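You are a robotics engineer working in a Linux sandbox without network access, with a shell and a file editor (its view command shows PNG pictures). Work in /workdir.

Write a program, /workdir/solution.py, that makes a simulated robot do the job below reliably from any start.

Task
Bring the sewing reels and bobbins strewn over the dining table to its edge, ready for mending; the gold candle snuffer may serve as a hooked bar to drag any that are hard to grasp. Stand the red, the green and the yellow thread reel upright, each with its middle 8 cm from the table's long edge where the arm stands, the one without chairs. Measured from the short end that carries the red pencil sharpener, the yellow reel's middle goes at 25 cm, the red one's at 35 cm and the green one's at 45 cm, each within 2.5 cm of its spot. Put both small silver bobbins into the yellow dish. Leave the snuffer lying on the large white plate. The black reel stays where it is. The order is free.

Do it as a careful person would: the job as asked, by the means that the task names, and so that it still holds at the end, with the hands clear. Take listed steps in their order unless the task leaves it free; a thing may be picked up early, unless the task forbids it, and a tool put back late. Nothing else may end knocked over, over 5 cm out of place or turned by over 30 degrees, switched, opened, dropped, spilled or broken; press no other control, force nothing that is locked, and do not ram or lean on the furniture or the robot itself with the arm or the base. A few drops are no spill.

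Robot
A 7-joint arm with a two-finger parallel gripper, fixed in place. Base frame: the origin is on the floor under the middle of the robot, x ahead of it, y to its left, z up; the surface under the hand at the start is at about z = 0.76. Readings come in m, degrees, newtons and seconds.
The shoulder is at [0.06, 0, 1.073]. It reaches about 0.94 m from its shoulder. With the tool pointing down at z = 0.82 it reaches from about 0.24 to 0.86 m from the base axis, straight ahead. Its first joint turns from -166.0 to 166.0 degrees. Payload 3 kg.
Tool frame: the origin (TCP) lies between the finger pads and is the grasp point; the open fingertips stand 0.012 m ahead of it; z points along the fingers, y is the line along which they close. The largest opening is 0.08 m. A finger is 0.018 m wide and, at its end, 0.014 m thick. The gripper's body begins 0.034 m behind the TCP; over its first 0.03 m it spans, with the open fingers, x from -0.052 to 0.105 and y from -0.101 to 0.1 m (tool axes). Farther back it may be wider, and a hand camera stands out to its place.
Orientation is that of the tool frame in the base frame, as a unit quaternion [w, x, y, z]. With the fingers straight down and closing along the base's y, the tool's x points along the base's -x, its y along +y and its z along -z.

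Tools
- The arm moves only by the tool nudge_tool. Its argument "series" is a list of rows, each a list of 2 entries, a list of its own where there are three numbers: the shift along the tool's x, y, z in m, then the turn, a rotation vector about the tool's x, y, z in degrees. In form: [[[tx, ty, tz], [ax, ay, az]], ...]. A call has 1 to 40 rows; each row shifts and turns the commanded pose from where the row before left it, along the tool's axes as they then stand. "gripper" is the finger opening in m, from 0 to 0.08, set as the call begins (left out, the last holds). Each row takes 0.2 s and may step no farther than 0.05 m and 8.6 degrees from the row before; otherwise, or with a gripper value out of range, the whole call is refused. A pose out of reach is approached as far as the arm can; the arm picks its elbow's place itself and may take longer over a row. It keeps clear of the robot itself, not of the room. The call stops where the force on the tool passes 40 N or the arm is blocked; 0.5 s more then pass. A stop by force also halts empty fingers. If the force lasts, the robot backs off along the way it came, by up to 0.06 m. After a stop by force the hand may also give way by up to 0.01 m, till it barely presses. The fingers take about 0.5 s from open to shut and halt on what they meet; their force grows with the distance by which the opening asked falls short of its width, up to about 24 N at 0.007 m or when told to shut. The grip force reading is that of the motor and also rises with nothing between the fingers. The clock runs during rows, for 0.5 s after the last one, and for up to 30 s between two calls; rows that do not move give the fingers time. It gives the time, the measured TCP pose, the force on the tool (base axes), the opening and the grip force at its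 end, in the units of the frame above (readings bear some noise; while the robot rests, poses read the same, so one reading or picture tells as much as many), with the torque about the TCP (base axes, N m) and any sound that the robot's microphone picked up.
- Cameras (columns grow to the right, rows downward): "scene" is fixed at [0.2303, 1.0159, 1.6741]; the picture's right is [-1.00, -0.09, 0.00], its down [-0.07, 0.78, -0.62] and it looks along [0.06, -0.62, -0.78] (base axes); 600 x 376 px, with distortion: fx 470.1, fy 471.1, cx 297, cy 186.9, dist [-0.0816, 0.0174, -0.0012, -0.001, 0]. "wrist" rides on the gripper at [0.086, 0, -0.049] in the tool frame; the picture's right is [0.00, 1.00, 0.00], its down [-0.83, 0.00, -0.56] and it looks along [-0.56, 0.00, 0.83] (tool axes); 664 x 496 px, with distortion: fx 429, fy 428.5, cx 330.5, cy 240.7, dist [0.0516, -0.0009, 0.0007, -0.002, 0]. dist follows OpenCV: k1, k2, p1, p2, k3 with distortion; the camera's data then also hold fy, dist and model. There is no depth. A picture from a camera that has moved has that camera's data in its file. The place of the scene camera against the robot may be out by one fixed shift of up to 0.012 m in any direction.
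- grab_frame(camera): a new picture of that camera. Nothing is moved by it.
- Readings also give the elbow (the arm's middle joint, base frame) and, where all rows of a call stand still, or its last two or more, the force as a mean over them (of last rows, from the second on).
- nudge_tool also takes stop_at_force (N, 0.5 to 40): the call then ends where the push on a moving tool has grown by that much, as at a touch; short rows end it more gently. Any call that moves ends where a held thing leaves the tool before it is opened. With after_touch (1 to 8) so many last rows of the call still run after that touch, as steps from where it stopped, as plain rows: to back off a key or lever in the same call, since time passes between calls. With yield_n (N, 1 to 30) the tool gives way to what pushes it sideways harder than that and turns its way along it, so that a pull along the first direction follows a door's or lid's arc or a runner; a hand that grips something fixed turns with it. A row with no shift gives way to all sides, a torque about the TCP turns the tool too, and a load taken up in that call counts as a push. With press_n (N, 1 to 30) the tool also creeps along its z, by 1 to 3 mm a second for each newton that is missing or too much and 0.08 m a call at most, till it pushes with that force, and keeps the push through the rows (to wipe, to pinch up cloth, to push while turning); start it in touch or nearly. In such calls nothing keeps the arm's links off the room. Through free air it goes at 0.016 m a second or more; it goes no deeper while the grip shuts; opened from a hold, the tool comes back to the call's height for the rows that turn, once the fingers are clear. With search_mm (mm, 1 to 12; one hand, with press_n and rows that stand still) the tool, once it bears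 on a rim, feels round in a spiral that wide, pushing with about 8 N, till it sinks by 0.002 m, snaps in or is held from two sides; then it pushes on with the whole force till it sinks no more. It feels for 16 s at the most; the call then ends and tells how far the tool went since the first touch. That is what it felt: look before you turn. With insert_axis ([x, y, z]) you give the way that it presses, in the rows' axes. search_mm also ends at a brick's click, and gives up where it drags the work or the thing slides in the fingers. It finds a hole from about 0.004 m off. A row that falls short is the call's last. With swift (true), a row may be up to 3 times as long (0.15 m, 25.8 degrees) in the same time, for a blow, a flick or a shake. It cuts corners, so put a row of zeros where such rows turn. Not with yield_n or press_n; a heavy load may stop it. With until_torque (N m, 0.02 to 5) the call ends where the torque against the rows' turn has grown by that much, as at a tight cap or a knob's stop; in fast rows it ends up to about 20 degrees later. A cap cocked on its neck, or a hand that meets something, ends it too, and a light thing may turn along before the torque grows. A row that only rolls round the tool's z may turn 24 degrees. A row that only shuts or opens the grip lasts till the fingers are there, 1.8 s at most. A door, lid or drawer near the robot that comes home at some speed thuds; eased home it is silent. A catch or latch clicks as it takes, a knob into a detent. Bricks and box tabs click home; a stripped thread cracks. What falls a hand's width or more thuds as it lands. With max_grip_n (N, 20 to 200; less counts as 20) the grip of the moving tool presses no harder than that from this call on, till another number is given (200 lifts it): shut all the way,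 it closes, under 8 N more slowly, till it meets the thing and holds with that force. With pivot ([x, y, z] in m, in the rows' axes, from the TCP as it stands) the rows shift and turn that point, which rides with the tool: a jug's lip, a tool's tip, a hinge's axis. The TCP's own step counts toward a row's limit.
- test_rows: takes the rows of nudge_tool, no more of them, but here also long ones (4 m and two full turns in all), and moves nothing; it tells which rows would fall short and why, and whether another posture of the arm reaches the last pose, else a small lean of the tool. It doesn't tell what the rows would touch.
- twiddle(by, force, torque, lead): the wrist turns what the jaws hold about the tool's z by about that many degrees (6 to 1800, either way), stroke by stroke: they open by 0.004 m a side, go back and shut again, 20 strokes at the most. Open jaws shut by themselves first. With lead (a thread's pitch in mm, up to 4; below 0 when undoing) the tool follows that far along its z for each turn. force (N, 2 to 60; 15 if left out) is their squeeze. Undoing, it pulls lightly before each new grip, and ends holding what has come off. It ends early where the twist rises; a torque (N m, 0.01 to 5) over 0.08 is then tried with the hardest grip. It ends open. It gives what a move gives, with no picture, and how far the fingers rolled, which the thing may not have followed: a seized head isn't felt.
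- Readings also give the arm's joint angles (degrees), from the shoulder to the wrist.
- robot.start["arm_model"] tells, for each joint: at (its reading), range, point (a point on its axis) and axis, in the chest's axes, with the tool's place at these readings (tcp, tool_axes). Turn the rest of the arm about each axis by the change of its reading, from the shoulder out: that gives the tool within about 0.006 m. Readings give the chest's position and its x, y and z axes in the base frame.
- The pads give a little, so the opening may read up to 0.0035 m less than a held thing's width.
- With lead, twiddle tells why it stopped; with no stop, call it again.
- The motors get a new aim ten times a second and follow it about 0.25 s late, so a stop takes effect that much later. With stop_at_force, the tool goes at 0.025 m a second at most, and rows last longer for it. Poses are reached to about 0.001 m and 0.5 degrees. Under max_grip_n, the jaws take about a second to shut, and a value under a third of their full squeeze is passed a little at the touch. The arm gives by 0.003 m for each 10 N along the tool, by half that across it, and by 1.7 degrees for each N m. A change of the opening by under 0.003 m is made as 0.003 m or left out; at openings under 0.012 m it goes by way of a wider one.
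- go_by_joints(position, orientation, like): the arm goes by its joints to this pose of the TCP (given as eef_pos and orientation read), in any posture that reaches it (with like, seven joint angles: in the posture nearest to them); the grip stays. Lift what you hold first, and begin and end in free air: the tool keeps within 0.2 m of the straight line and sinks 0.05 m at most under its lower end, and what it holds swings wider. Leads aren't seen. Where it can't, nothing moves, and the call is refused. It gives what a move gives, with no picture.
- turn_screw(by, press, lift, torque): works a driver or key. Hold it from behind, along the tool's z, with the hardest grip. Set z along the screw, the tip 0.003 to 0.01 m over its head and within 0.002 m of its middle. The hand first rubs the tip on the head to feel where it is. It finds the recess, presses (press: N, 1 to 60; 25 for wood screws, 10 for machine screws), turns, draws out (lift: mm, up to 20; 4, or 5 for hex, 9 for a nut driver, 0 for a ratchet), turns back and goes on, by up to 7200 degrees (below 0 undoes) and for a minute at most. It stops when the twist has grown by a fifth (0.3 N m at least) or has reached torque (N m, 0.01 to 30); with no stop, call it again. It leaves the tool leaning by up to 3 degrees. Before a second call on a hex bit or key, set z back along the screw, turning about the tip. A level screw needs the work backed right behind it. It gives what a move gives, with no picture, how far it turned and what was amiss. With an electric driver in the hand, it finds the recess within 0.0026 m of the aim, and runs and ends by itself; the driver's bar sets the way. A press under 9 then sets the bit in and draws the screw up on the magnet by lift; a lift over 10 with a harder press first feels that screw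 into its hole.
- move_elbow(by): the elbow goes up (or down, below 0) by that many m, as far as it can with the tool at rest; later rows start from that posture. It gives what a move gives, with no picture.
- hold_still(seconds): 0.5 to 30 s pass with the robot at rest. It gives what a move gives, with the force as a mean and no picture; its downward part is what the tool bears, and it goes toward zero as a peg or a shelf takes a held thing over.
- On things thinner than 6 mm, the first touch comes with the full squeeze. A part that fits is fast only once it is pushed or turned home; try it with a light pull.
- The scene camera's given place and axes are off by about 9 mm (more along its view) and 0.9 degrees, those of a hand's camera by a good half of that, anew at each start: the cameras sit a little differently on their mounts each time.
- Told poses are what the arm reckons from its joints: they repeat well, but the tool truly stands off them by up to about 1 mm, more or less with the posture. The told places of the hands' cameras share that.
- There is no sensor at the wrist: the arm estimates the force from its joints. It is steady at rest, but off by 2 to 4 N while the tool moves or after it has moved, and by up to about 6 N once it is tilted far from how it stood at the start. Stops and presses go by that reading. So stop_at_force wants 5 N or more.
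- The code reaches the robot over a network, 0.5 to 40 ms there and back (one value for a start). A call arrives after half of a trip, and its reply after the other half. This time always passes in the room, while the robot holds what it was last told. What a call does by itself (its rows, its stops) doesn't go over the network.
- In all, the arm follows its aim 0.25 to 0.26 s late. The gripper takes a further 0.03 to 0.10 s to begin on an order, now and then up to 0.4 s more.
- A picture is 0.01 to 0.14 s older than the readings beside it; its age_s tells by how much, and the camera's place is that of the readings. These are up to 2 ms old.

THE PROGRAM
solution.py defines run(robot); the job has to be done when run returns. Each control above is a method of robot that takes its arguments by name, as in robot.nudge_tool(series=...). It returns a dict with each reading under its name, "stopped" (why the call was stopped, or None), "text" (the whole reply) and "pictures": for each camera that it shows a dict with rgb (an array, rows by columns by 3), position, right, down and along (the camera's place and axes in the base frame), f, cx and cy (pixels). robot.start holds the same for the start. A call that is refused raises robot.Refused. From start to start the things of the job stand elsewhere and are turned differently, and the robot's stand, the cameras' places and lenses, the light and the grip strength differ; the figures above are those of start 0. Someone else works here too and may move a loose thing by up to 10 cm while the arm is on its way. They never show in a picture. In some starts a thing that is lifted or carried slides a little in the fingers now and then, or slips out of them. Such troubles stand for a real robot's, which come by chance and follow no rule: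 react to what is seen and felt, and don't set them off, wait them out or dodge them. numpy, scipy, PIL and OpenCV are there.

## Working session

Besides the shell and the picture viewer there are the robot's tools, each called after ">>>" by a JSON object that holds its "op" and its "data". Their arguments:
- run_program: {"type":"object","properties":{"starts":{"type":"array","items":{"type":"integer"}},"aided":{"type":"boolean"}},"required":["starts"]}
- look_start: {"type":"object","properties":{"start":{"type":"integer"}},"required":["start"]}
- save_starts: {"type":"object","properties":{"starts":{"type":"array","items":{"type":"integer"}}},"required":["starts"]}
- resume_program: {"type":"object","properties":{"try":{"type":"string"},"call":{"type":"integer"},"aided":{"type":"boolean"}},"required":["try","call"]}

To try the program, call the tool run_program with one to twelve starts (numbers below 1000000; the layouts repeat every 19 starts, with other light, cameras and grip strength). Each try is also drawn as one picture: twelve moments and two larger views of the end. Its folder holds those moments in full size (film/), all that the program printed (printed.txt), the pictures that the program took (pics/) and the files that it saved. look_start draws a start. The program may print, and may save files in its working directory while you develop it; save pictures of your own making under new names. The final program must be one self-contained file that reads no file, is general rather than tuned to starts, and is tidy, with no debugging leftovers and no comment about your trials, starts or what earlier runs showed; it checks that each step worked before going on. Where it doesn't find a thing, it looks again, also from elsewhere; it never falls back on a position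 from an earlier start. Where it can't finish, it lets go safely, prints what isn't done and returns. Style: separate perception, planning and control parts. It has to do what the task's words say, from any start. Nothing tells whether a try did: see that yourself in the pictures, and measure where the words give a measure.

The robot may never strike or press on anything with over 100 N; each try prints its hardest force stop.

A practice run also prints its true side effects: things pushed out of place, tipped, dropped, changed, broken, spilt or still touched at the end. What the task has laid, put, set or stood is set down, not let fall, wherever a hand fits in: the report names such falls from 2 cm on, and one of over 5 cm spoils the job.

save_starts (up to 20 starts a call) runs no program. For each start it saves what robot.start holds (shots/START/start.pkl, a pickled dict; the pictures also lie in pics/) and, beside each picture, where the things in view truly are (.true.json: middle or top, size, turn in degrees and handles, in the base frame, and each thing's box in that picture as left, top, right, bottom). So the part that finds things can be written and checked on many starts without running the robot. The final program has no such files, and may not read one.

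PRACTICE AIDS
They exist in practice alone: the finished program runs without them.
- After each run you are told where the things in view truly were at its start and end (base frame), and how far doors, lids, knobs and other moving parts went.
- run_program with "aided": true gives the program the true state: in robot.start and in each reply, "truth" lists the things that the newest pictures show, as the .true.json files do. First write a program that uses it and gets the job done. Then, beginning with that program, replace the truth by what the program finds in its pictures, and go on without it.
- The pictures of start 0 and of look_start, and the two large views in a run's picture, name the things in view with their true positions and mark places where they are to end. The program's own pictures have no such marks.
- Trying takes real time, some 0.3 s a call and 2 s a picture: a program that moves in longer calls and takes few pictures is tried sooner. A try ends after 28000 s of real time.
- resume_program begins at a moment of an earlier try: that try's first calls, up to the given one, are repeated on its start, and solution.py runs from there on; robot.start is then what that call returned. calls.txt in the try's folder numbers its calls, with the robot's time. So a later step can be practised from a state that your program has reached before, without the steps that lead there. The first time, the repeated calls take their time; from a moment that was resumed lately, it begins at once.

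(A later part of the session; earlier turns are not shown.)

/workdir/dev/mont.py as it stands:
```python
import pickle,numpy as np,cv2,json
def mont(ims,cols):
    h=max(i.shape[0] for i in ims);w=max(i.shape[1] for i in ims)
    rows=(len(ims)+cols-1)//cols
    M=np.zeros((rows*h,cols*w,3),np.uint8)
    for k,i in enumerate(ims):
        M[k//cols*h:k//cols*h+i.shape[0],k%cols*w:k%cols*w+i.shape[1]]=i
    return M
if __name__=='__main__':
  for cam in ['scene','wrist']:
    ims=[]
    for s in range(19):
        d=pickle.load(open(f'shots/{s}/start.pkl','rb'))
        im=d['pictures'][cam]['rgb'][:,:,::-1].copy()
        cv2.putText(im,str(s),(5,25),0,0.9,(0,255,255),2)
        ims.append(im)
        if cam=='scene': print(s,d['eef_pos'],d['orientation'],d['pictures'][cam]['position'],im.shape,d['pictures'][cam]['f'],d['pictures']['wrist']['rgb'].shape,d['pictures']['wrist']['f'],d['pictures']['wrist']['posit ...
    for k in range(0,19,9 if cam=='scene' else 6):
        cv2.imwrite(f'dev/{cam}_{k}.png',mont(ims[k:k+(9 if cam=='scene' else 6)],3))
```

View /workdir/dev/scene_0.png

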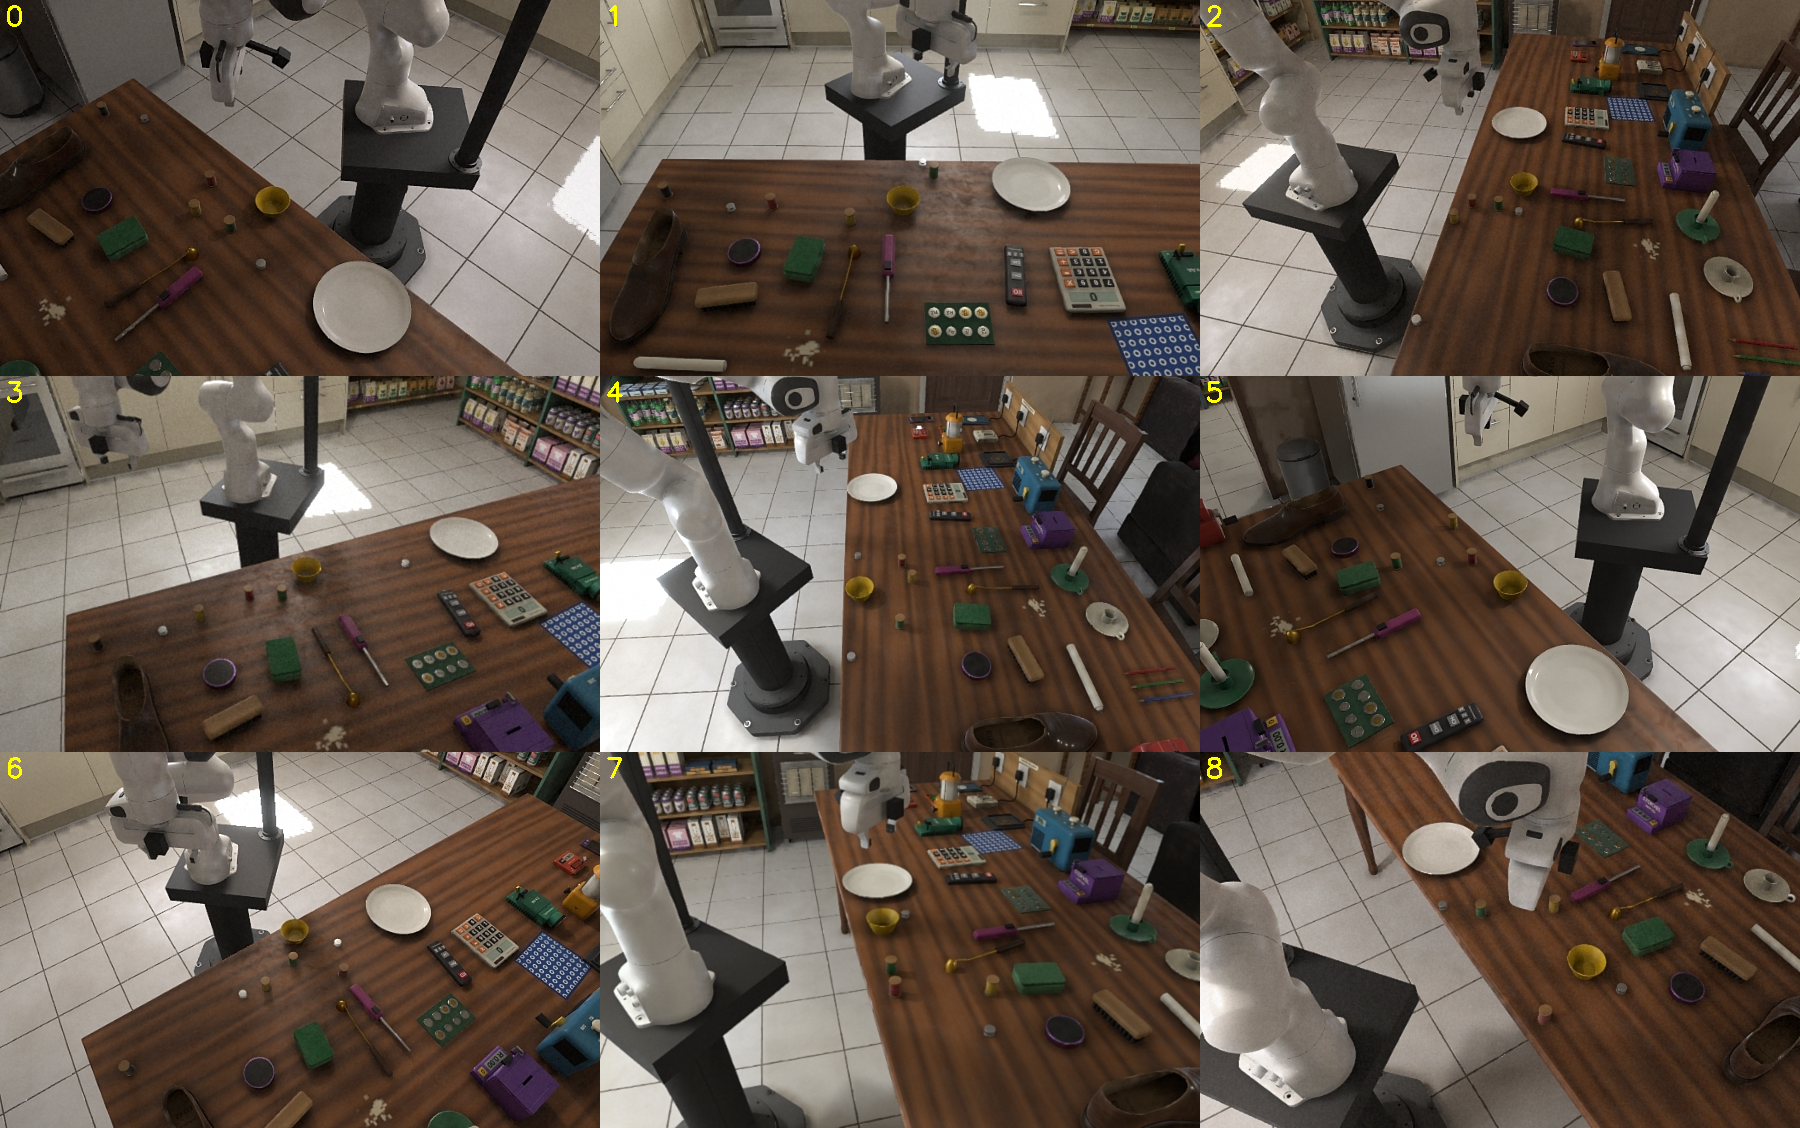

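View /workdir/dev/scene_9.png

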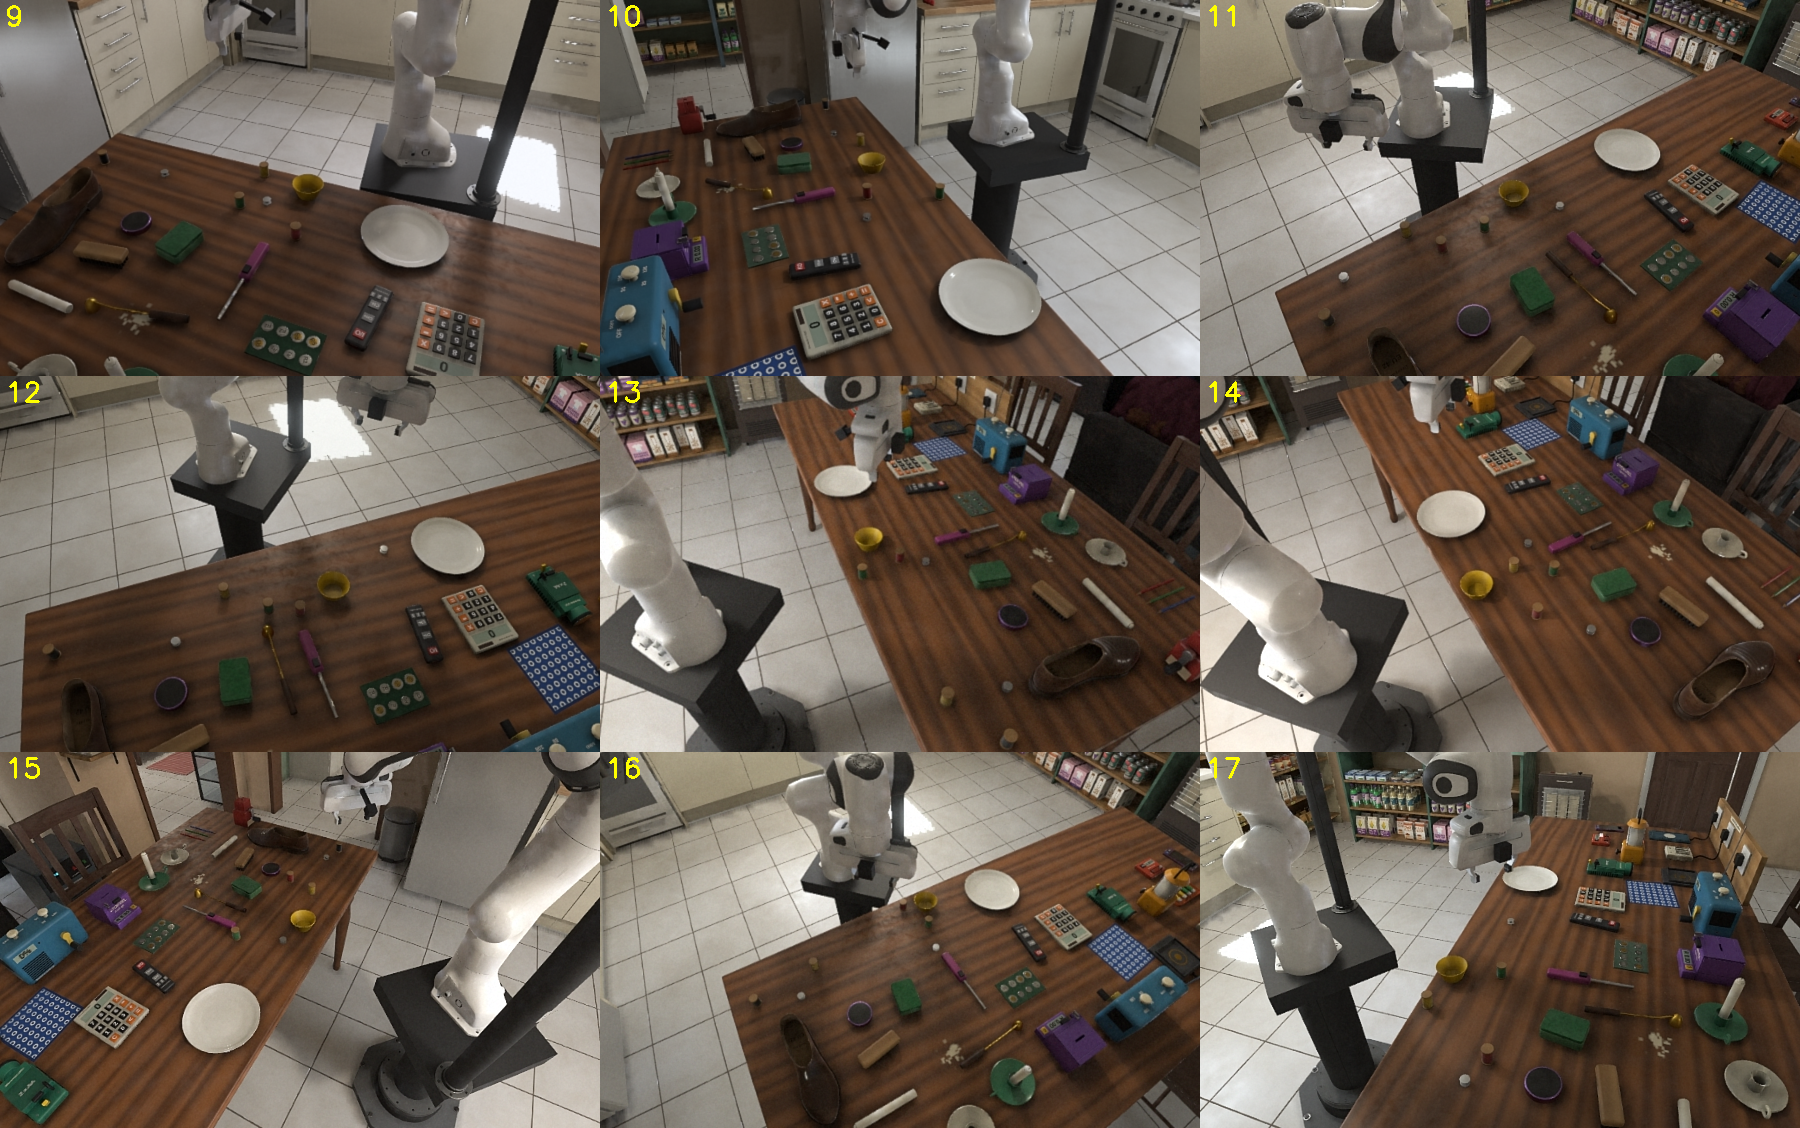

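```bash
cd /workdir; cat > solution.py <<'E'
import numpy as np, time, pickle, cv2
from scipy.spatial.transform import Rotation as Rot
def pose(r):
    w,x,y,z=r['orientation']; return np.array(r['eef_pos']),Rot.from_quat([x,y,z,w]).as_matrix()
def down(yaw,tilt=0):
    R=Rot.from_euler('z',yaw,degrees=True).as_matrix()@np.diag([-1.,1,-1])
    return R@Rot.from_euler('y',tilt,degrees=True).as_matrix()
def run(robot):
    st={'r':robot.start}
    def move(p,R,**kw):
        p0,R0=pose(st['r']); p=np.array(p)
        rv=Rot.from_matrix(R0.T@R).as_rotvec()
        n=int(max(1,np.ceil(np.linalg.norm(p-p0)/.04),np.ceil(np.degrees(np.linalg.norm(rv))/8)))
        rows=[];Rk=R0
        for k in range(n):
            rows.append([(Rk.T@(p-p0)/n).tolist(),(np.degrees(rv)/n).tolist()]); Rk=Rk@Rot.from_rotvec(rv/n).as_matrix()
        t=time.time()
        r=robot.nudge_tool(series=rows,**kw); st['r']=r
        p1,R1=pose(r)
        print('move',n,'err',np.round(p1-p,4),np.round(np.degrees(Rot.from_matrix(R1.T@R).as_rotvec()),2),r['stopped'],list(r.get('pictures',{})),r['time_s'],r['joint angles'],round(time.time()-t,2))
        return r
    print(robot.start.keys()); print([m for m in dir(robot) if not m.startswith('_')])
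    T=robot.start['truth']; print(type(T), T if not isinstance(T,list) else [t['name'] for t in T])
    r=move([.4,.3,1.15],down(50)); print(r['text']); print(r.keys())
    r=robot.grab_frame(camera='wrist'); print(r['text']); print(r.keys())
    def look(xy,yaw,d,tilt=0):
        R=down(yaw,tilt)
        al=R@np.array([-.562,0,.827]); c=np.array([xy[0],xy[1],.775])-al*d
        move(c-R@np.array([.086,0,-.049]),R)
        r=robot.grab_frame(camera='wrist')
    look((.5,.4),50,.45,0)
    look((.5,.4),50,.45,34)
    look((.47,.39),50,.22,0)
    look((.33,.38),50,.2,0)
    look((.33,.38),50,.2,30)
    look((.336,.534),50,.18,0)
    look((.56,.588),50,.25,0)
    look((.56,.588),120,.25,0)
    look((.118,.616),80,.35,0)
    look((.75,.1),10,.35,0)
    r=robot.test_rows(series=[[[-.5,0,0],[0,0,0]]]); print(r)
E
```

```text
(no output)
```

>>> {"op": "run_program", "data": {"starts": [0], "aided": true}}

```text
start 0: the program ran to its end; ended at 23 s after 23 calls; force stops 0; side effects: none; picture: runs/003_start0/film.png
truly, at the start (base frame, m): reel of thread middle [0.504, 0.412, 0.78], turned -41.0 degrees; front of the dining table top [0.136, 0.631, 0.76], turned -38.0 degrees; reel of thread middle [0.485, 0.322, 0.78], turned -52.0 degrees; reel of thread middle [0.415, 0.448, 0.78], turned -74.0 degrees; bobbin middle [0.336, 0.534, 0.766], turned -49.0 degrees; sweet dish middle [0.326, 0.382, 0.778], turned 125.0 degrees; bobbin middle [0.713, 0.118, 0.766], turned -166.0 degrees; candle snuffer middle [0.56, 0.588, 0.774], turned -138.0 degrees; side plate middle [0.118, 0.616, 0.77], turned -157.0 degrees; sponge middle [0.649, 0.506, 0.776]; long lighter middle [0.531, 0.647, 0.77], turned 52.0 degrees; long lighter button middle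 [0.52, 0.634, 0.784], slid to -0.0 (shut 0.0, open 0.005)
truly, at the end (base frame, m): reel of thread middle [0.504, 0.412, 0.78], turned -41.0 degrees; front of the dining table top [0.136, 0.631, 0.76], turned -38.0 degrees; reel of thread middle [0.485, 0.322, 0.78], turned -52.0 degrees; reel of thread middle [0.415, 0.448, 0.78], turned -74.0 degrees; bobbin middle [0.336, 0.534, 0.766], turned -49.0 degrees; sweet dish middle [0.326, 0.382, 0.778], turned 125.0 degrees; bobbin middle [0.713, 0.118, 0.766], turned -166.0 degrees; candle snuffer middle [0.56, 0.588, 0.774], turned -138.0 degrees; side plate middle [0.118, 0.616, 0.77], turned -157.0 degrees; reel of thread middle [0.831, 0.108, 0.78], turned -38.0 degrees; tin of shoe polish middle [0.746, 0.404, 0.768], turned -38.0 degrees
truly, parts that move: long lighter button slides from 0 (shut) to 5 (open) mm: -0 at the start, -0 to -0 on the way, -0 at the end; tv remote three key slides from 0 (shut) to 2 (open) mm: -0 at the start, -0 to -0 on the way, -0 at the end; tv remote two key slides from 0 (shut) to 2 (open) mm: -0 at the start, -0 to -0 on the way, -0 at the end; tv remote channel down key slides from 0 (shut) to 2 (open) mm: -0 at the start, -0 to -0 on the way, -0 at the end; tv remote one key slides from 0 (shut) to 2 (open) mm: -0 at the start, -0 to -0 on the way, -0 at the end; calculator equals key slides from 0 (shut) to 2 (open) mm: -0 at the start, -0 to -0 on the way, -0 at the end; calculator back key slides from 0 (shut) to 2 (open) mm: -0 at the start, -0 to -0 on the way, -0 at the end; calculator zero key slides from 0 (shut) to 2 (open) mm: -0 at the start, -0 to -0 on the way, -0 at the end
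 10.6 [53.4, 23.4, 0.0, 112.3, 2.1, 74.4, 2.2] 2.28
move 4 err [-0.0004  0.0008 -0.0008] [-0.26  0.01 -0.2 ] None [] 11.9 [60.7, 22.6, 2.4, 119.4, -2.0, 38.1, 14.7] 2.23
move 6 err [-0.0006 -0.0007  0.    ] [ 0.05 -0.1  -0.1 ] None [] 13.7 [50.3, 37.8, -0.9, 84.0, 0.7, 58.3, -0.7] 2.92
move 9 err [ 0.0009 -0.      0.0003] [-0.1   0.06  0.67] None [] 16.0 [38.3, 47.0, 11.2, 69.0, -9.0, 64.8, -70.8] 4.03
move 13 err [-0.0008  0.0046 -0.0007] [-0.16  0.01 -0.87] None [] 19.2 [58.6, -2.3, 27.0, 129.8, 1.2, 52.2, 5.7] 5.16
move 18 err [ 0.0027  0.003  -0.001 ] [0.   0.   0.21] None [] 23.4 [21.6, 10.6, -14.0, 113.9, 3.1, 55.9, -4.1] 6.91
{'stopped': None, 'text': 'would fall short: row 1 (row 1: the arm is stretched; short by 0.298 m and 0.0 degrees; no clear posture reaches the last pose from here)', 'would fall short': 'row 1 (row 1: the arm is stretched; short by 0.298 m and 0.0 degrees; no clear posture reaches the last pose from here)', 'truth': [{'name': 'reel of thread', 'centre': [0.504, 0.412, 0.78], 'size': [0.026, 0.026, 0.04], 'yaw': -41.0, 'tilt': 0, 'foot_top_z': [0.76, 0.8]}, {'name': 'front of the dining table', 'top': [0.136, 0.631, 0.76], 'size': [1.7, 0.23], 'yaw': -38.0}, {'name': 'reel of thread', 'centre': [0.485, 0.322, 0.78], 'size': [0.026, 0.026, 0.04], 'yaw': -52.0, 'tilt': 0, 'foot_top_z': [0.76, 0.8]}, {'name': 'reel of thread', 'centre': [0.415, 0.448, 0.78], 'size': [0.026, 0.026, 0.04], 'yaw': -74.0, 'tilt': 0, 'foot_top_z': [0.76, 0.8]}, {'name': 'bobbin', 'centre': [0.336, 0.534, 0.766], 'size': [0.021, 0.021, 0.012], 'yaw': -49.0, 'tilt': 0, 'foot_top_z': [0.76, 0.772]}, {'name': 'sweet dish', 'centre': [0.326, 0.382, 0.778], 'size': [0.08, 0.078, 0.036], 'yaw': 125.0, 'tilt': 0, 'foot_top_z': [0.76, 0.796]}, {'name': 'bobbin', 'centre': [0.713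, 0.118, 0.766], 'size': [0.021, 0.021, 0.012], 'yaw': -166.0, 'tilt': 0, 'foot_top_z': [0.76, 0.772]}, {'name': 'candle snuffer', 'centre': [0.56, 0.588, 0.774], 'size': [0.22, 0.03, 0.029], 'yaw': -138.0, 'tilt': 0, 'foot_top_z': [0.759, 0.789]}, {'name': 'side plate', 'centre': [0.118, 0.616, 0.77], 'size': [0.2, 0.197, 0.02], 'yaw': -157.0, 'tilt': 0, 'foot_top_z': [0.76, 0.78]}, {'name': 'reel of thread', 'centre': [0.831, 0.108, 0.78], 'size': [0.026, 0.026, 0.04], 'yaw': -38.0, 'tilt': 0, 'foot_top_z': [0.76, 0.8]}, {'name': 'tin of shoe polish', 'centre': [0.746, 0.404, 0.768], 'size': [0.072, 0.072, 0.016], 'yaw': -38.0, 'tilt': 0, 'foot_top_z': [0.76, 0.776]}], 'pictures': {}}
```

```bash
cd /workdir; ls runs/003_start0 runs/003_start0/pics runs/003_start0/film; cut -c1-300 runs/003_start0/printed.txt | head -50; cut -c1-200 runs/003_start0/calls.txt | head; cat runs/003_start0/pics/*4_wrist.json; python3 - <<'E'
import sys,glob,cv2
sys.path.insert(0,'dev')
from mont import mont
f=sorted(glob.glob('runs/003_start0/pics/*wrist.png'))[2:]
cv2.imwrite('dev/m.png',mont([cv2.imread(x) for x in f[:9]],3))
E
```

```text
runs/003_start0:
calls.txt
film
film.png
pics
printed.txt
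solution.py

runs/003_start0/film:
00_0s.png
01_0s.png
02_5s.png
03_5s.png
04_11s.png
05_11s.png
06_16s.png
07_16s.png
08_23s.png
09_23s.png
10_23s.png
11_23s.png

runs/003_start0/pics:
000_scene.json
000_scene.png
000_wrist.json
000_wrist.png
002_wrist.json
002_wrist.png
004_wrist.json
004_wrist.png
007_wrist.json
007_wrist.png
009_wrist.json
009_wrist.png
011_wrist.json
011_wrist.png
014_wrist.json
014_wrist.png
016_wrist.json
016_wrist.png
018_wrist.json
018_wrist.png
021_wrist.json
021_wrist.png
023_wrist.json
023_wrist.png
026_wrist.json
026_wrist.png
dict_keys(['stopped', 'text', 'time_s', 'eef_pos', 'orientation', 'contact_force', 'ft_torque', 'finger_gap', 'finger_force', 'joint angles', 'elbow', 'chest position', 'chest axes', 'truth', 'pictures', 'arm_model'])
['Refused', 'start']
<class 'list'> ['reel of thread', 'front of the dining table', 'reel of thread', 'reel of thread', 'bobbin', 'sweet dish', 'bobbin', 'candle snuffer', 'side plate', 'sponge', 'long lighter', 'long lighter button']
move 7 err [-0.0001 -0.0001  0.0008] [-0.26  0.01  0.41] None [] 2.0 [45.6, -19.1, -3.6, 127.2, -1.5, 71.9, -7.7] 3.2
time_s: 2.0
eef_pos: [0.3999, 0.2999, 1.1508]
orientation: [0.001, -0.426, 0.905, -0.002]
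contact_force: [-0.8, 0.7, -0.9]
ft_torque: [-0.16, -0.13, -0.22]
finger_gap: 0.08
finger_force: 0.1
joint angles: [45.6, -19.1, -3.6, 127.2, -1.5, 71.9, -7.7]
elbow: [0.0459, -0.0219, 1.399]
joints allow a turn about the tool's z of: [130.0, -210.0]
chest position: [0.0001, 0.0001, 1.0729]
chest axes: [[1.0, 0.0, 0.0], [0.0, 1.0, 0.0], [0.0, 0.0, 1.0]]
dict_keys(['stopped', 'text', 'time_s', 'eef_pos', 'orientation', 'contact_force', 'ft_torque', 'finger_gap', 'finger_force', 'joint angles', 'elbow', "joints allow a turn about the tool's z of", 'chest position', 'chest axes', 'truth', 'pictures'])
taken
dict_keys(['stopped', 'text', 'taken', 'truth', 'pictures'])
move 2 err [-0.0003  0.0002 -0.0013] [ 0.16  0.2  -0.46] None [] 2.9 [44.2, -21.8, -4.6, 137.7, -1.6, 63.9, -8.9] 1.58
move 6 err [-0.0069 -0.0077 -0.0013] [0.08 1.79 0.28] None [] 5.2 [45.0, 52.0, -2.9, 27.2, -2.2, 132.9, -8.7] 3.86
move 7 err [-0.0018 -0.0025 -0.    ] [-0.06 -0.41  0.05] None [] 7.8 [46.0, 10.5, -2.9, 131.7, 0.7, 38.2, -7.5] 4.17
move 4 err [ 0.0005  0.0015 -0.001 ] [-0.15  0.06 -0.1 ] None [] 9.2 [51.9, 1.0, 3.1, 148.7, -0.4, 30.2, 5.4] 2.22
move 4 err [ 0.0007 -0.0004  0.0011] [ 0.3  -0.12  0.29] None [] 10.6 [53.4, 23.4, 0.0, 112.3, 2.1, 74.4, 2.2] 2.28
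move 4 err [-0.0004  0.0008 -0.0008] [-0.26  0.01 -0.2 ] None [] 11.9 [60.7, 22.6, 2.4, 119.4, -2.0, 38.1, 14.7] 2.23
move 6 err [-0.0006 -0.0007  0.    ] [ 0.05 -0.1  -0.1 ] None [] 13.7 [50.3, 37.8, -0.9, 84.0, 0.7, 58.3, -0.7] 2.92
move 9 err [ 0.0009 -0.      0.0003] [-0.1   0.06  0.67] None [] 16.0 [38.3, 47.0, 11.2, 69.0, -9.0, 64.8, -70.8] 4.03
move 13 err [-0.0008  0.0046 -0.0007] [-0.16  0.01 -0.87] None [] 19.2 [58.6, -2.3, 27.0, 129.8, 1.2, 52.2, 5.7] 5.16
move 18 err [ 0.0027  0.003  -0.001 ] [0.   0.   0.21] None [] 23.4 [21.6, 10.6, -14.0, 113.9, 3.1, 55.9, -4.1] 6.91
{'stopped': None, 'text': 'would fall short: row 1 (row 1: the arm is stretched; short by 0.298 m and 0.0 degrees; no clear posture reaches the last pose from here)', 'would fall short': 'row 1 (row 1: the arm is stretched; short by 0.298 m and 0.0 degrees; no clear posture reaches the last pose fro
1 2.0 s nudge_tool
2 2.0 s grab_frame
3 2.9 s nudge_tool
4 2.9 s grab_frame
5 5.2 s nudge_tool
6 5.3 s grab_frame
7 7.8 s nudge_tool
8 7.8 s grab_frame
9 9.2 s nudge_tool
10 9.2 s grab_frame
{"position": [0.3367, 0.2051, 1.1451], "right": [-0.7615, 0.6481, 0.0033], "down": [0.5362, 0.6271, 0.565], "along": [0.3642, 0.432, -0.8251], "f": 429.0, "cx": 330.5, "cy": 240.7, "fy": 428.5, "dist": [0.0516, -0.0009, 0.0007, -0.002, 0], "model": "radial", "age_s": 0.118}{"position": [0.3216, 0.3665, 0.9755], "right": [-0.7665, 0.6422, 0.006], "down": [0.6409, 0.7643, 0.0717], "along": [0.0415, 0.0588, -0.9974], "f": 429.0, "cx": 330.5, "cy": 240.7, "fy": 428.5, "dist": [0.0516, -0.0009, 0.0007, -0.002, 0], "model": "radial", "age_s": 0.109}
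```

View /workdir/dev/m.png

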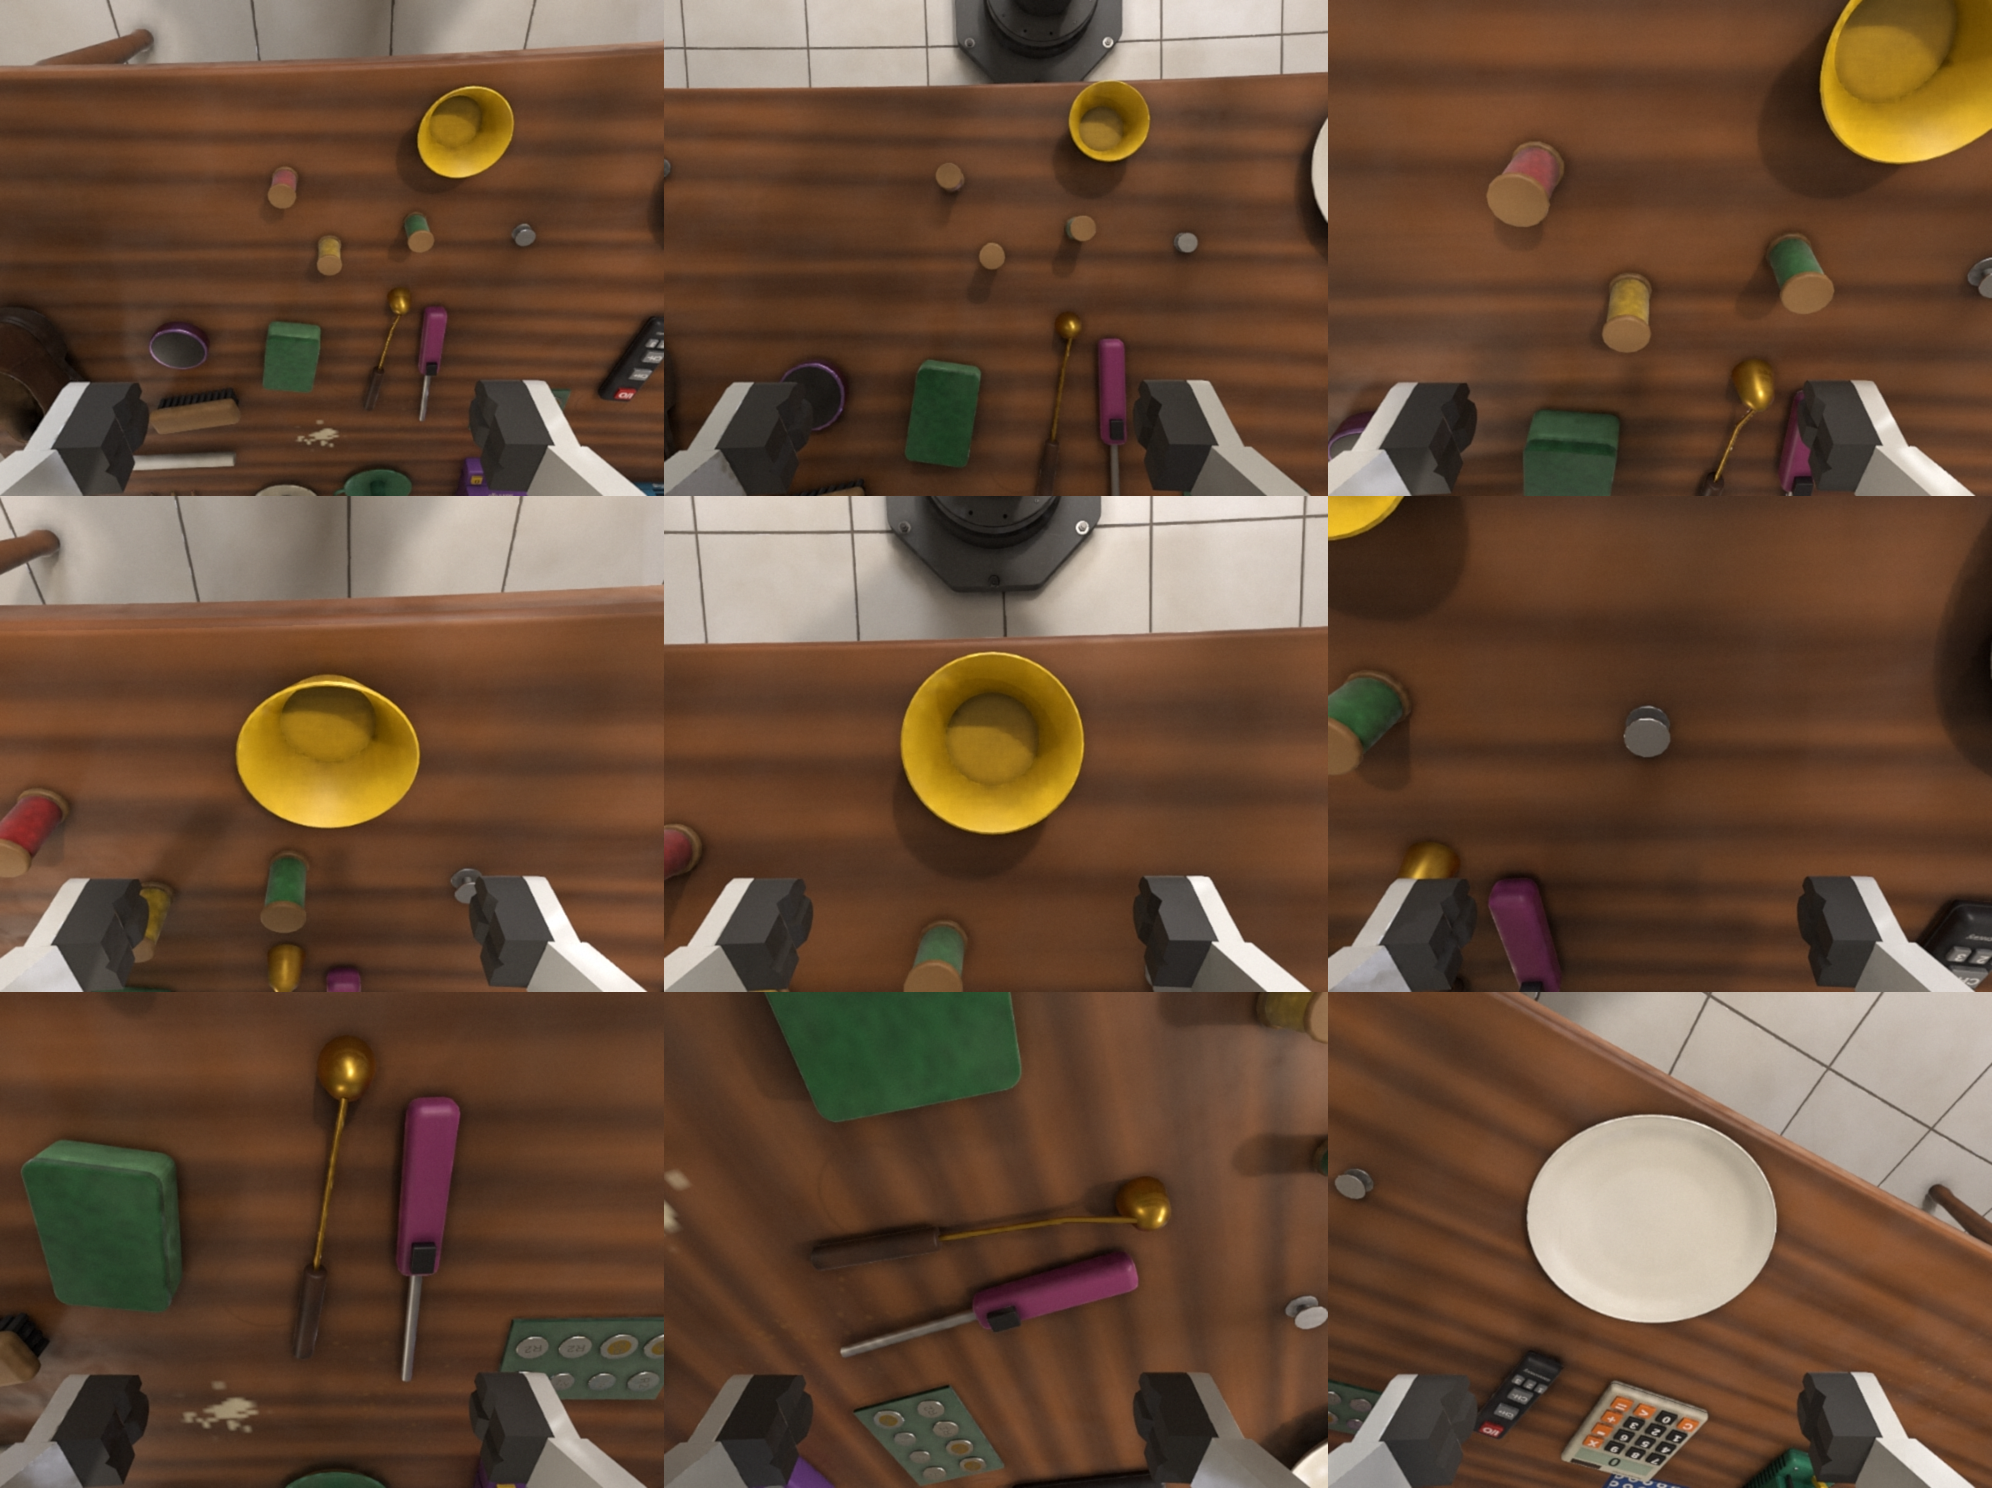

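```bash
cd /workdir; cat > dev/truth.py <<'E'
import json,numpy as np
def truth(s):
    T={}
    for c in ['scene','wrist']:
        for t in json.load(open(f'/workdir/shots/{s%19}/pics/000_{c}.true.json'))['things']:
            T[(t['name'],tuple(t.get('centre',t.get('top'))))]=t
    return list(T.values())
def frame(s):
    f=[t for t in truth(s) if t['name'].startswith('front')][0]
    a=np.radians(f['yaw']); u=-np.array([np.cos(a),np.sin(a)]); v=np.array([-np.sin(a),np.cos(a)])
    return np.array(f['top'][:2])-.95*u-.135*v,u,v
if __name__=='__main__':
  for s in range(19):
    c,u,v=frame(s); f=lambda p:'(%.2f %.2f)'%((np.array(p[:2])-c)@u,(np.array(p[:2])-c)@v)
    o=f'{s} sh{f([.06,0])} '
    for n in ['reel of thread','bobbin','sweet dish','side plate','candle snuffer']:
        o+=n[:4]+''.join(f(t['centre']) for t in truth(s) if t['name']==n)+' '
    t=[t for t in truth(s) if t['name']=='candle snuffer'][0]; a=np.radians(t['yaw']); d=np.array([np.cos(a),np.sin(a)]); p=np.array(t['centre'][:2])-[.06,0]
    o+='r bell %.3f mid %.3f handle %.3f ang %.0f'%(np.linalg.norm(p+.095*d),np.linalg.norm(p),np.linalg.norm(p-.075*d),np.degrees(np.arccos(d@p/np.linalg.norm(p))))
    print(o)
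  import pickle
  for s,px in [(0,(463,160)),(9,(483,192)),(5,(492,172))]:
    p=pickle.load(open(f'shots/{s}/start.pkl','rb'))['pictures']['scene']
    d=p['along']+p['right']*(px[0]-p['cx'])/p['f']+p['down']*(px[1]-p['cy'])/p['f']
    print(p['position']+d*(.75-p['position'][2])/d[2])
E
python3 dev/truth.py
```

```text
0 sh(0.62 -0.41) reel(0.53 0.19)(0.48 0.11)(0.62 0.16) bobb(0.73 0.18)(0.18 0.09) swee(0.65 0.06) side(0.95 0.11) cand(0.59 0.36) r bell 0.678 mid 0.772 handle 0.846 ang 172
1 sh(0.57 -0.40) reel(0.56 0.24)(0.36 0.19)(0.76 0.07) bobb(0.73 0.02)(0.26 0.20) swee(0.68 0.19) side(1.01 0.11) cand(0.56 0.42) r bell 0.728 mid 0.822 handle 0.897 ang 173
2 sh(0.58 -0.38) reel(0.50 0.03)(0.57 0.07)(0.57 0.14) bobb(0.56 0.20)(0.21 0.02) swee(0.66 0.20) side(0.98 0.15) cand(0.56 0.46) r bell 0.747 mid 0.840 handle 0.913 ang 168
3 sh(0.60 -0.40) reel(0.33 0.16)(0.46 0.14)(0.54 0.17)(0.08 0.16) bobb(0.90 0.17)(0.23 0.17) swee(0.63 0.11) side(1.12 0.15) cand(0.57 0.41) r bell 0.906 mid 0.811 handle 0.736 ang 2
4 sh(0.64 -0.33) reel(0.63 0.21)(0.69 0.19)(0.47 0.16) bobb(0.74 0.05)(0.38 0.03) swee(0.59 0.06) side(1.12 0.11) cand(0.57 0.48) r bell 0.711 mid 0.805 handle 0.880 ang 177
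5 sh(0.57 -0.44) reel(0.41 0.05)(0.57 0.09)(0.47 0.26) bobb(0.52 0.16)(0.21 0.18) swee(0.71 0.07) side(1.00 0.13) cand(0.55 0.45) r bell 0.988 mid 0.893 handle 0.818 ang 6
6 sh(0.55 -0.36) reel(0.47 0.16)(0.66 0.24)(0.57 0.13) bobb(0.71 0.15)(0.40 0.14) swee(0.62 0.06) side(0.94 0.16) cand(0.59 0.41) r bell 0.673 mid 0.767 handle 0.842 ang 172
7 sh(0.62 -0.39) reel(0.47 0.25)(0.51 0.06)(0.58 0.06) bobb(0.78 0.15)(0.37 0.20) swee(0.74 0.08) side(0.96 0.11) cand(0.58 0.29) r bell 0.584 mid 0.675 handle 0.747 ang 164
8 sh(0.59 -0.36) reel(0.65 0.23)(0.43 0.05)(0.73 0.08) bobb(0.80 0.02)(0.40 0.22) swee(0.48 0.19) side(0.97 0.10) cand(0.56 0.44) r bell 0.706 mid 0.800 handle 0.875 ang 178
9 sh(0.86 -0.25) reel(0.54 0.05)(0.70 0.23)(0.53 0.19) bobb(0.59 0.15)(0.28 0.14) swee(0.67 0.08) side(0.94 0.15) cand(0.49 0.55) r bell 0.944 mid 0.882 handle 0.837 ang 51
10 sh(0.48 -0.32) reel(0.41 0.13)(0.70 0.21)(0.78 0.04)(0.08 0.16) bobb(0.79 0.24)(0.30 0.19) swee(0.57 0.15) side(1.13 0.11) cand(0.53 0.53) r bell 0.781 mid 0.844 handle 0.897 ang 134
11 sh(0.60 -0.37) reel(0.33 0.04)(0.38 0.13)(0.49 0.14)(0.08 0.15) bobb(0.70 0.20)(0.15 0.07) swee(0.62 0.10) side(1.02 0.15) cand(0.57 0.40) r bell 0.867 mid 0.772 handle 0.697 ang 2
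12 sh(0.60 -0.38) reel(0.50 0.12)(0.66 0.23)(0.59 0.20) bobb(0.94 0.12)(0.36 0.21) swee(0.76 0.20) side(1.11 0.17) cand(0.57 0.35) r bell 0.635 mid 0.730 handle 0.805 ang 179
13 sh(0.56 -0.39) reel(0.20 0.09)(0.62 0.16)(0.60 0.05) bobb(0.59 0.23)(0.18 0.22) swee(0.71 0.10) side(1.05 0.12) cand(0.57 0.45) r bell 0.930 mid 0.836 handle 0.761 ang 4
14 sh(0.63 -0.34) reel(0.65 0.17)(0.50 0.14)(0.59 0.25) bobb(0.70 0.25)(0.40 0.23) swee(0.63 0.05) side(0.91 0.11) cand(0.59 0.50) r bell 0.940 mid 0.845 handle 0.770 ang 2
15 sh(0.54 -0.41) reel(0.38 0.14)(0.35 0.24)(0.68 0.26)(0.08 0.16) bobb(0.63 0.12)(0.15 0.18) swee(0.54 0.09) side(0.94 0.13) cand(0.57 0.41) r bell 0.914 mid 0.819 handle 0.744 ang 2
16 sh(0.53 -0.26) reel(0.28 0.12)(0.63 0.05)(0.67 0.16) bobb(0.64 0.25)(0.20 0.20) swee(0.71 0.08) side(0.96 0.14) cand(0.61 0.59) r bell 0.867 mid 0.858 handle 0.859 ang 88
17 sh(0.56 -0.38) reel(0.47 0.03)(0.36 0.21)(0.61 0.17) bobb(0.86 0.13)(0.30 0.19) swee(0.58 0.05) side(1.14 0.14) cand(0.56 0.50) r bell 0.969 mid 0.874 handle 0.799 ang 4
18 sh(0.59 -0.36) reel(0.56 0.22)(0.34 0.14)(0.51 0.18)(0.08 0.16) bobb(0.75 0.25)(0.44 0.13) swee(0.74 0.09) side(1.04 0.16) cand(0.56 0.42) r bell 0.878 mid 0.784 handle 0.710 ang 7
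[-0.13088853  0.15343715  0.75      ]
[-0.14318621  0.10552889  0.75      ]
[-0.14423895  0.16371357  0.75      ]
```

View /workdir/runs/003_start0/film.png

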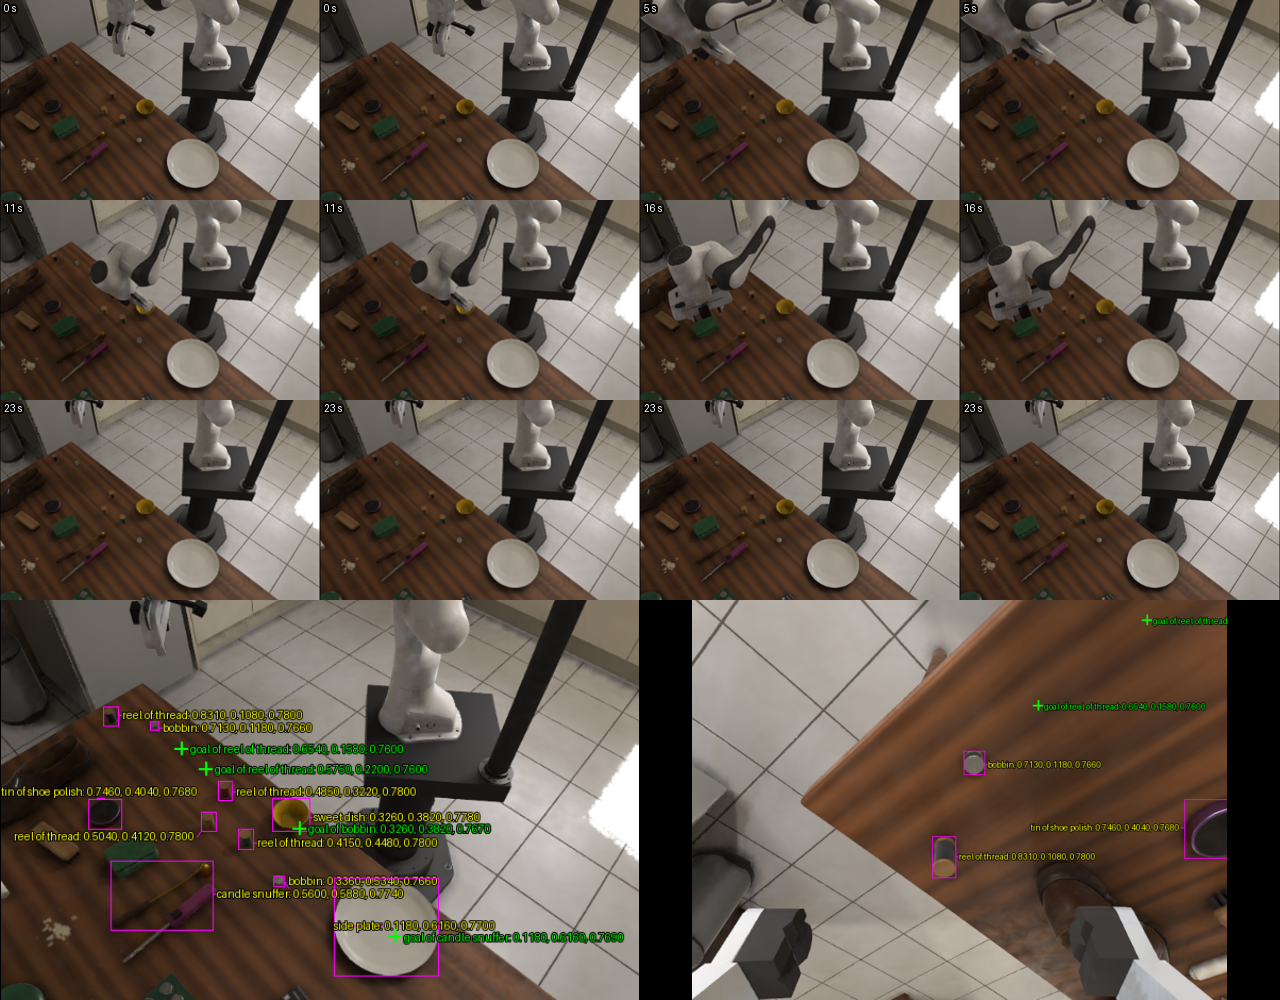

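```bash
cd /workdir; cat > dev/explib.py <<'E'
import numpy as np, time, pickle, cv2
from scipy.spatial.transform import Rotation as Rot
np.set_printoptions(suppress=True,precision=4,linewidth=200)
def pose(r):
    w,x,y,z=r['orientation']; return np.array(r['eef_pos']),Rot.from_quat([x,y,z,w]).as_matrix()
def down(yaw,pitch=0,roll=0):
    R=Rot.from_euler('z',yaw,degrees=True).as_matrix()@np.diag([-1.,1,-1])
    return R@Rot.from_euler('XY',[roll,pitch],degrees=True).as_matrix()
class A:
    def __init__(s,robot): s.robot=robot; s.r=robot.start; s.truth=robot.start.get('truth')
    def move(s,p,R=None,step=.04,still=1,tag='',**kw):
        p0,R0=pose(s.r); p=np.array(p,float)
        if R is None: R=s.R
        s.R=R
        rv=Rot.from_matrix(R0.T@R).as_rotvec()
        n=int(max(1,np.ceil(np.linalg.norm(p-p0)/step),np.ceil(np.degrees(np.linalg.norm(rv))/8)))
        rows=[];Rk=R0
        for k in range(n):
            rows.append([(Rk.T@(p-p0)/n).tolist(),(np.degrees(rv)/n).tolist()]); Rk=Rk@Rot.from_rotvec(rv/n).as_matrix()
        rows+=[[[0,0,0],[0,0,0]]]*still
        r=s.robot.nudge_tool(series=rows,**kw); s.r=r
        p1,R1=pose(r)
        print(tag,'move',n,p1,'err',np.round((p1-p)*1000,1),np.round(np.degrees(Rot.from_matrix(R1.T@R).as_rotvec()),1),r['stopped'],'F',r['contact_force'],'gap',r['finger_gap'],r['finger_force'],r['time_s'],{k:v for k,v in r.items() if k not in ('stopped', 'text', 'time_s', 'eef_pos', 'orientation', 'contact_force', 'ft_torque', 'finger_gap', 'finger_force', 'joint angles', 'elbow', "joints allow a turn about the tool's z of", 'chest position', 'chest axes', 'truth', 'pictures')})
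        return r
    def grip(s,w,n=4,**kw):
        p0=pose(s.r)[0]
        r=s.robot.nudge_tool(series=[[[0,0,0],[0,0,0]]]*n,gripper=w,**kw); s.r=r
        print('grip',w,r['finger_gap'],r['finger_force'],r['stopped'],r['contact_force'],(pose(r)[0]-p0)*1000,r['time_s'])
    def pic(s,cam='wrist',show=None):
        r=s.robot.grab_frame(camera=cam); s.truth=r.get('truth')
        if show: print('   TRUTH',[(t['centre'],t.get('yaw'),t.get('tilt'),t.get('foot_top_z')) for t in s.truth if show in t['name']])
        return r['pictures'][cam]
    def look(s,xy,yaw,d,pitch=0,show=None):
        R=down(yaw,pitch)
        al=R@np.array([-.562,0,.827]); c=np.array([xy[0],xy[1],.775])-al*d
        s.move(c-R@np.array([.086,0,-.049]),R)
        return s.pic(show=show)
    @property
    def p(s): return pose(s.r)[0]
E
cat dev/explib.py - > solution.py <<'E'
def run(robot):
    a=A(robot)
    a.move([.6,.25,.9],down(25),still=0)
    a.grip(.08,1);a.grip(.08,1)
    a.move([.6,.25,.9],still=0);a.move([.6,.25,.9],still=0)
    a.move([.6,.25,.80],gripper=.03)
    a.move([.6,.25,.765],stop_at_force=5,still=0,step=.005,tag='table')
    a.grip(.03,2)
    a.move([.6,.25,.88],gripper=.06)
    # reel
    a.move([.485,.322,.88],down(40)); a.pic()
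    a.move([.485,.322,.828]); a.pic()
    a.move([.485,.322,.788],stop_at_force=6,still=0); a.pic()
    a.grip(0); a.pic()
    a.move([.485,.322,.86]); a.pic(show='reel')
    a.move([.575,.22,.86],down(20))
    a.move([.575,.22,.80])
    a.move([.575,.22,.783],stop_at_force=5,still=0,step=.003,tag='place')
    a.grip(.05); a.move([.575,.22,.88]);a.pic(show='reel')
    # bobbin
    a.move([.336,.534,.88],down(60),gripper=.045); a.pic()
    a.move([.336,.534,.80]); a.pic()
    a.move([.336,.534,.776],stop_at_force=6,still=0); a.pic()
    a.grip(0); a.move([.336,.534,.86]); a.pic(show='bobbin')
    a.move([.326,.382,.86],down(55)); a.pic()
    a.move([.326,.382,.81]); 
    a.move([.326,.382,.77],stop_at_force=5,still=0,step=.003,tag='dish'); a.pic(show='bobbin')
    a.move(a.p+[0,0,.002]); a.grip(.025); a.move([.326,.382,.88]); a.pic(show='bobbin')
    a.move([.326,.382,.95],gripper=.08)
    a.look((.56,.588),120,.25,0)
    a.look((.56,.588),142,.18,-25)
    a.look((.118,.616),100,.25,-25)
    a.look((.326,.382),100,.2,-30,show='dish')
E
```

```text
(no output)
```

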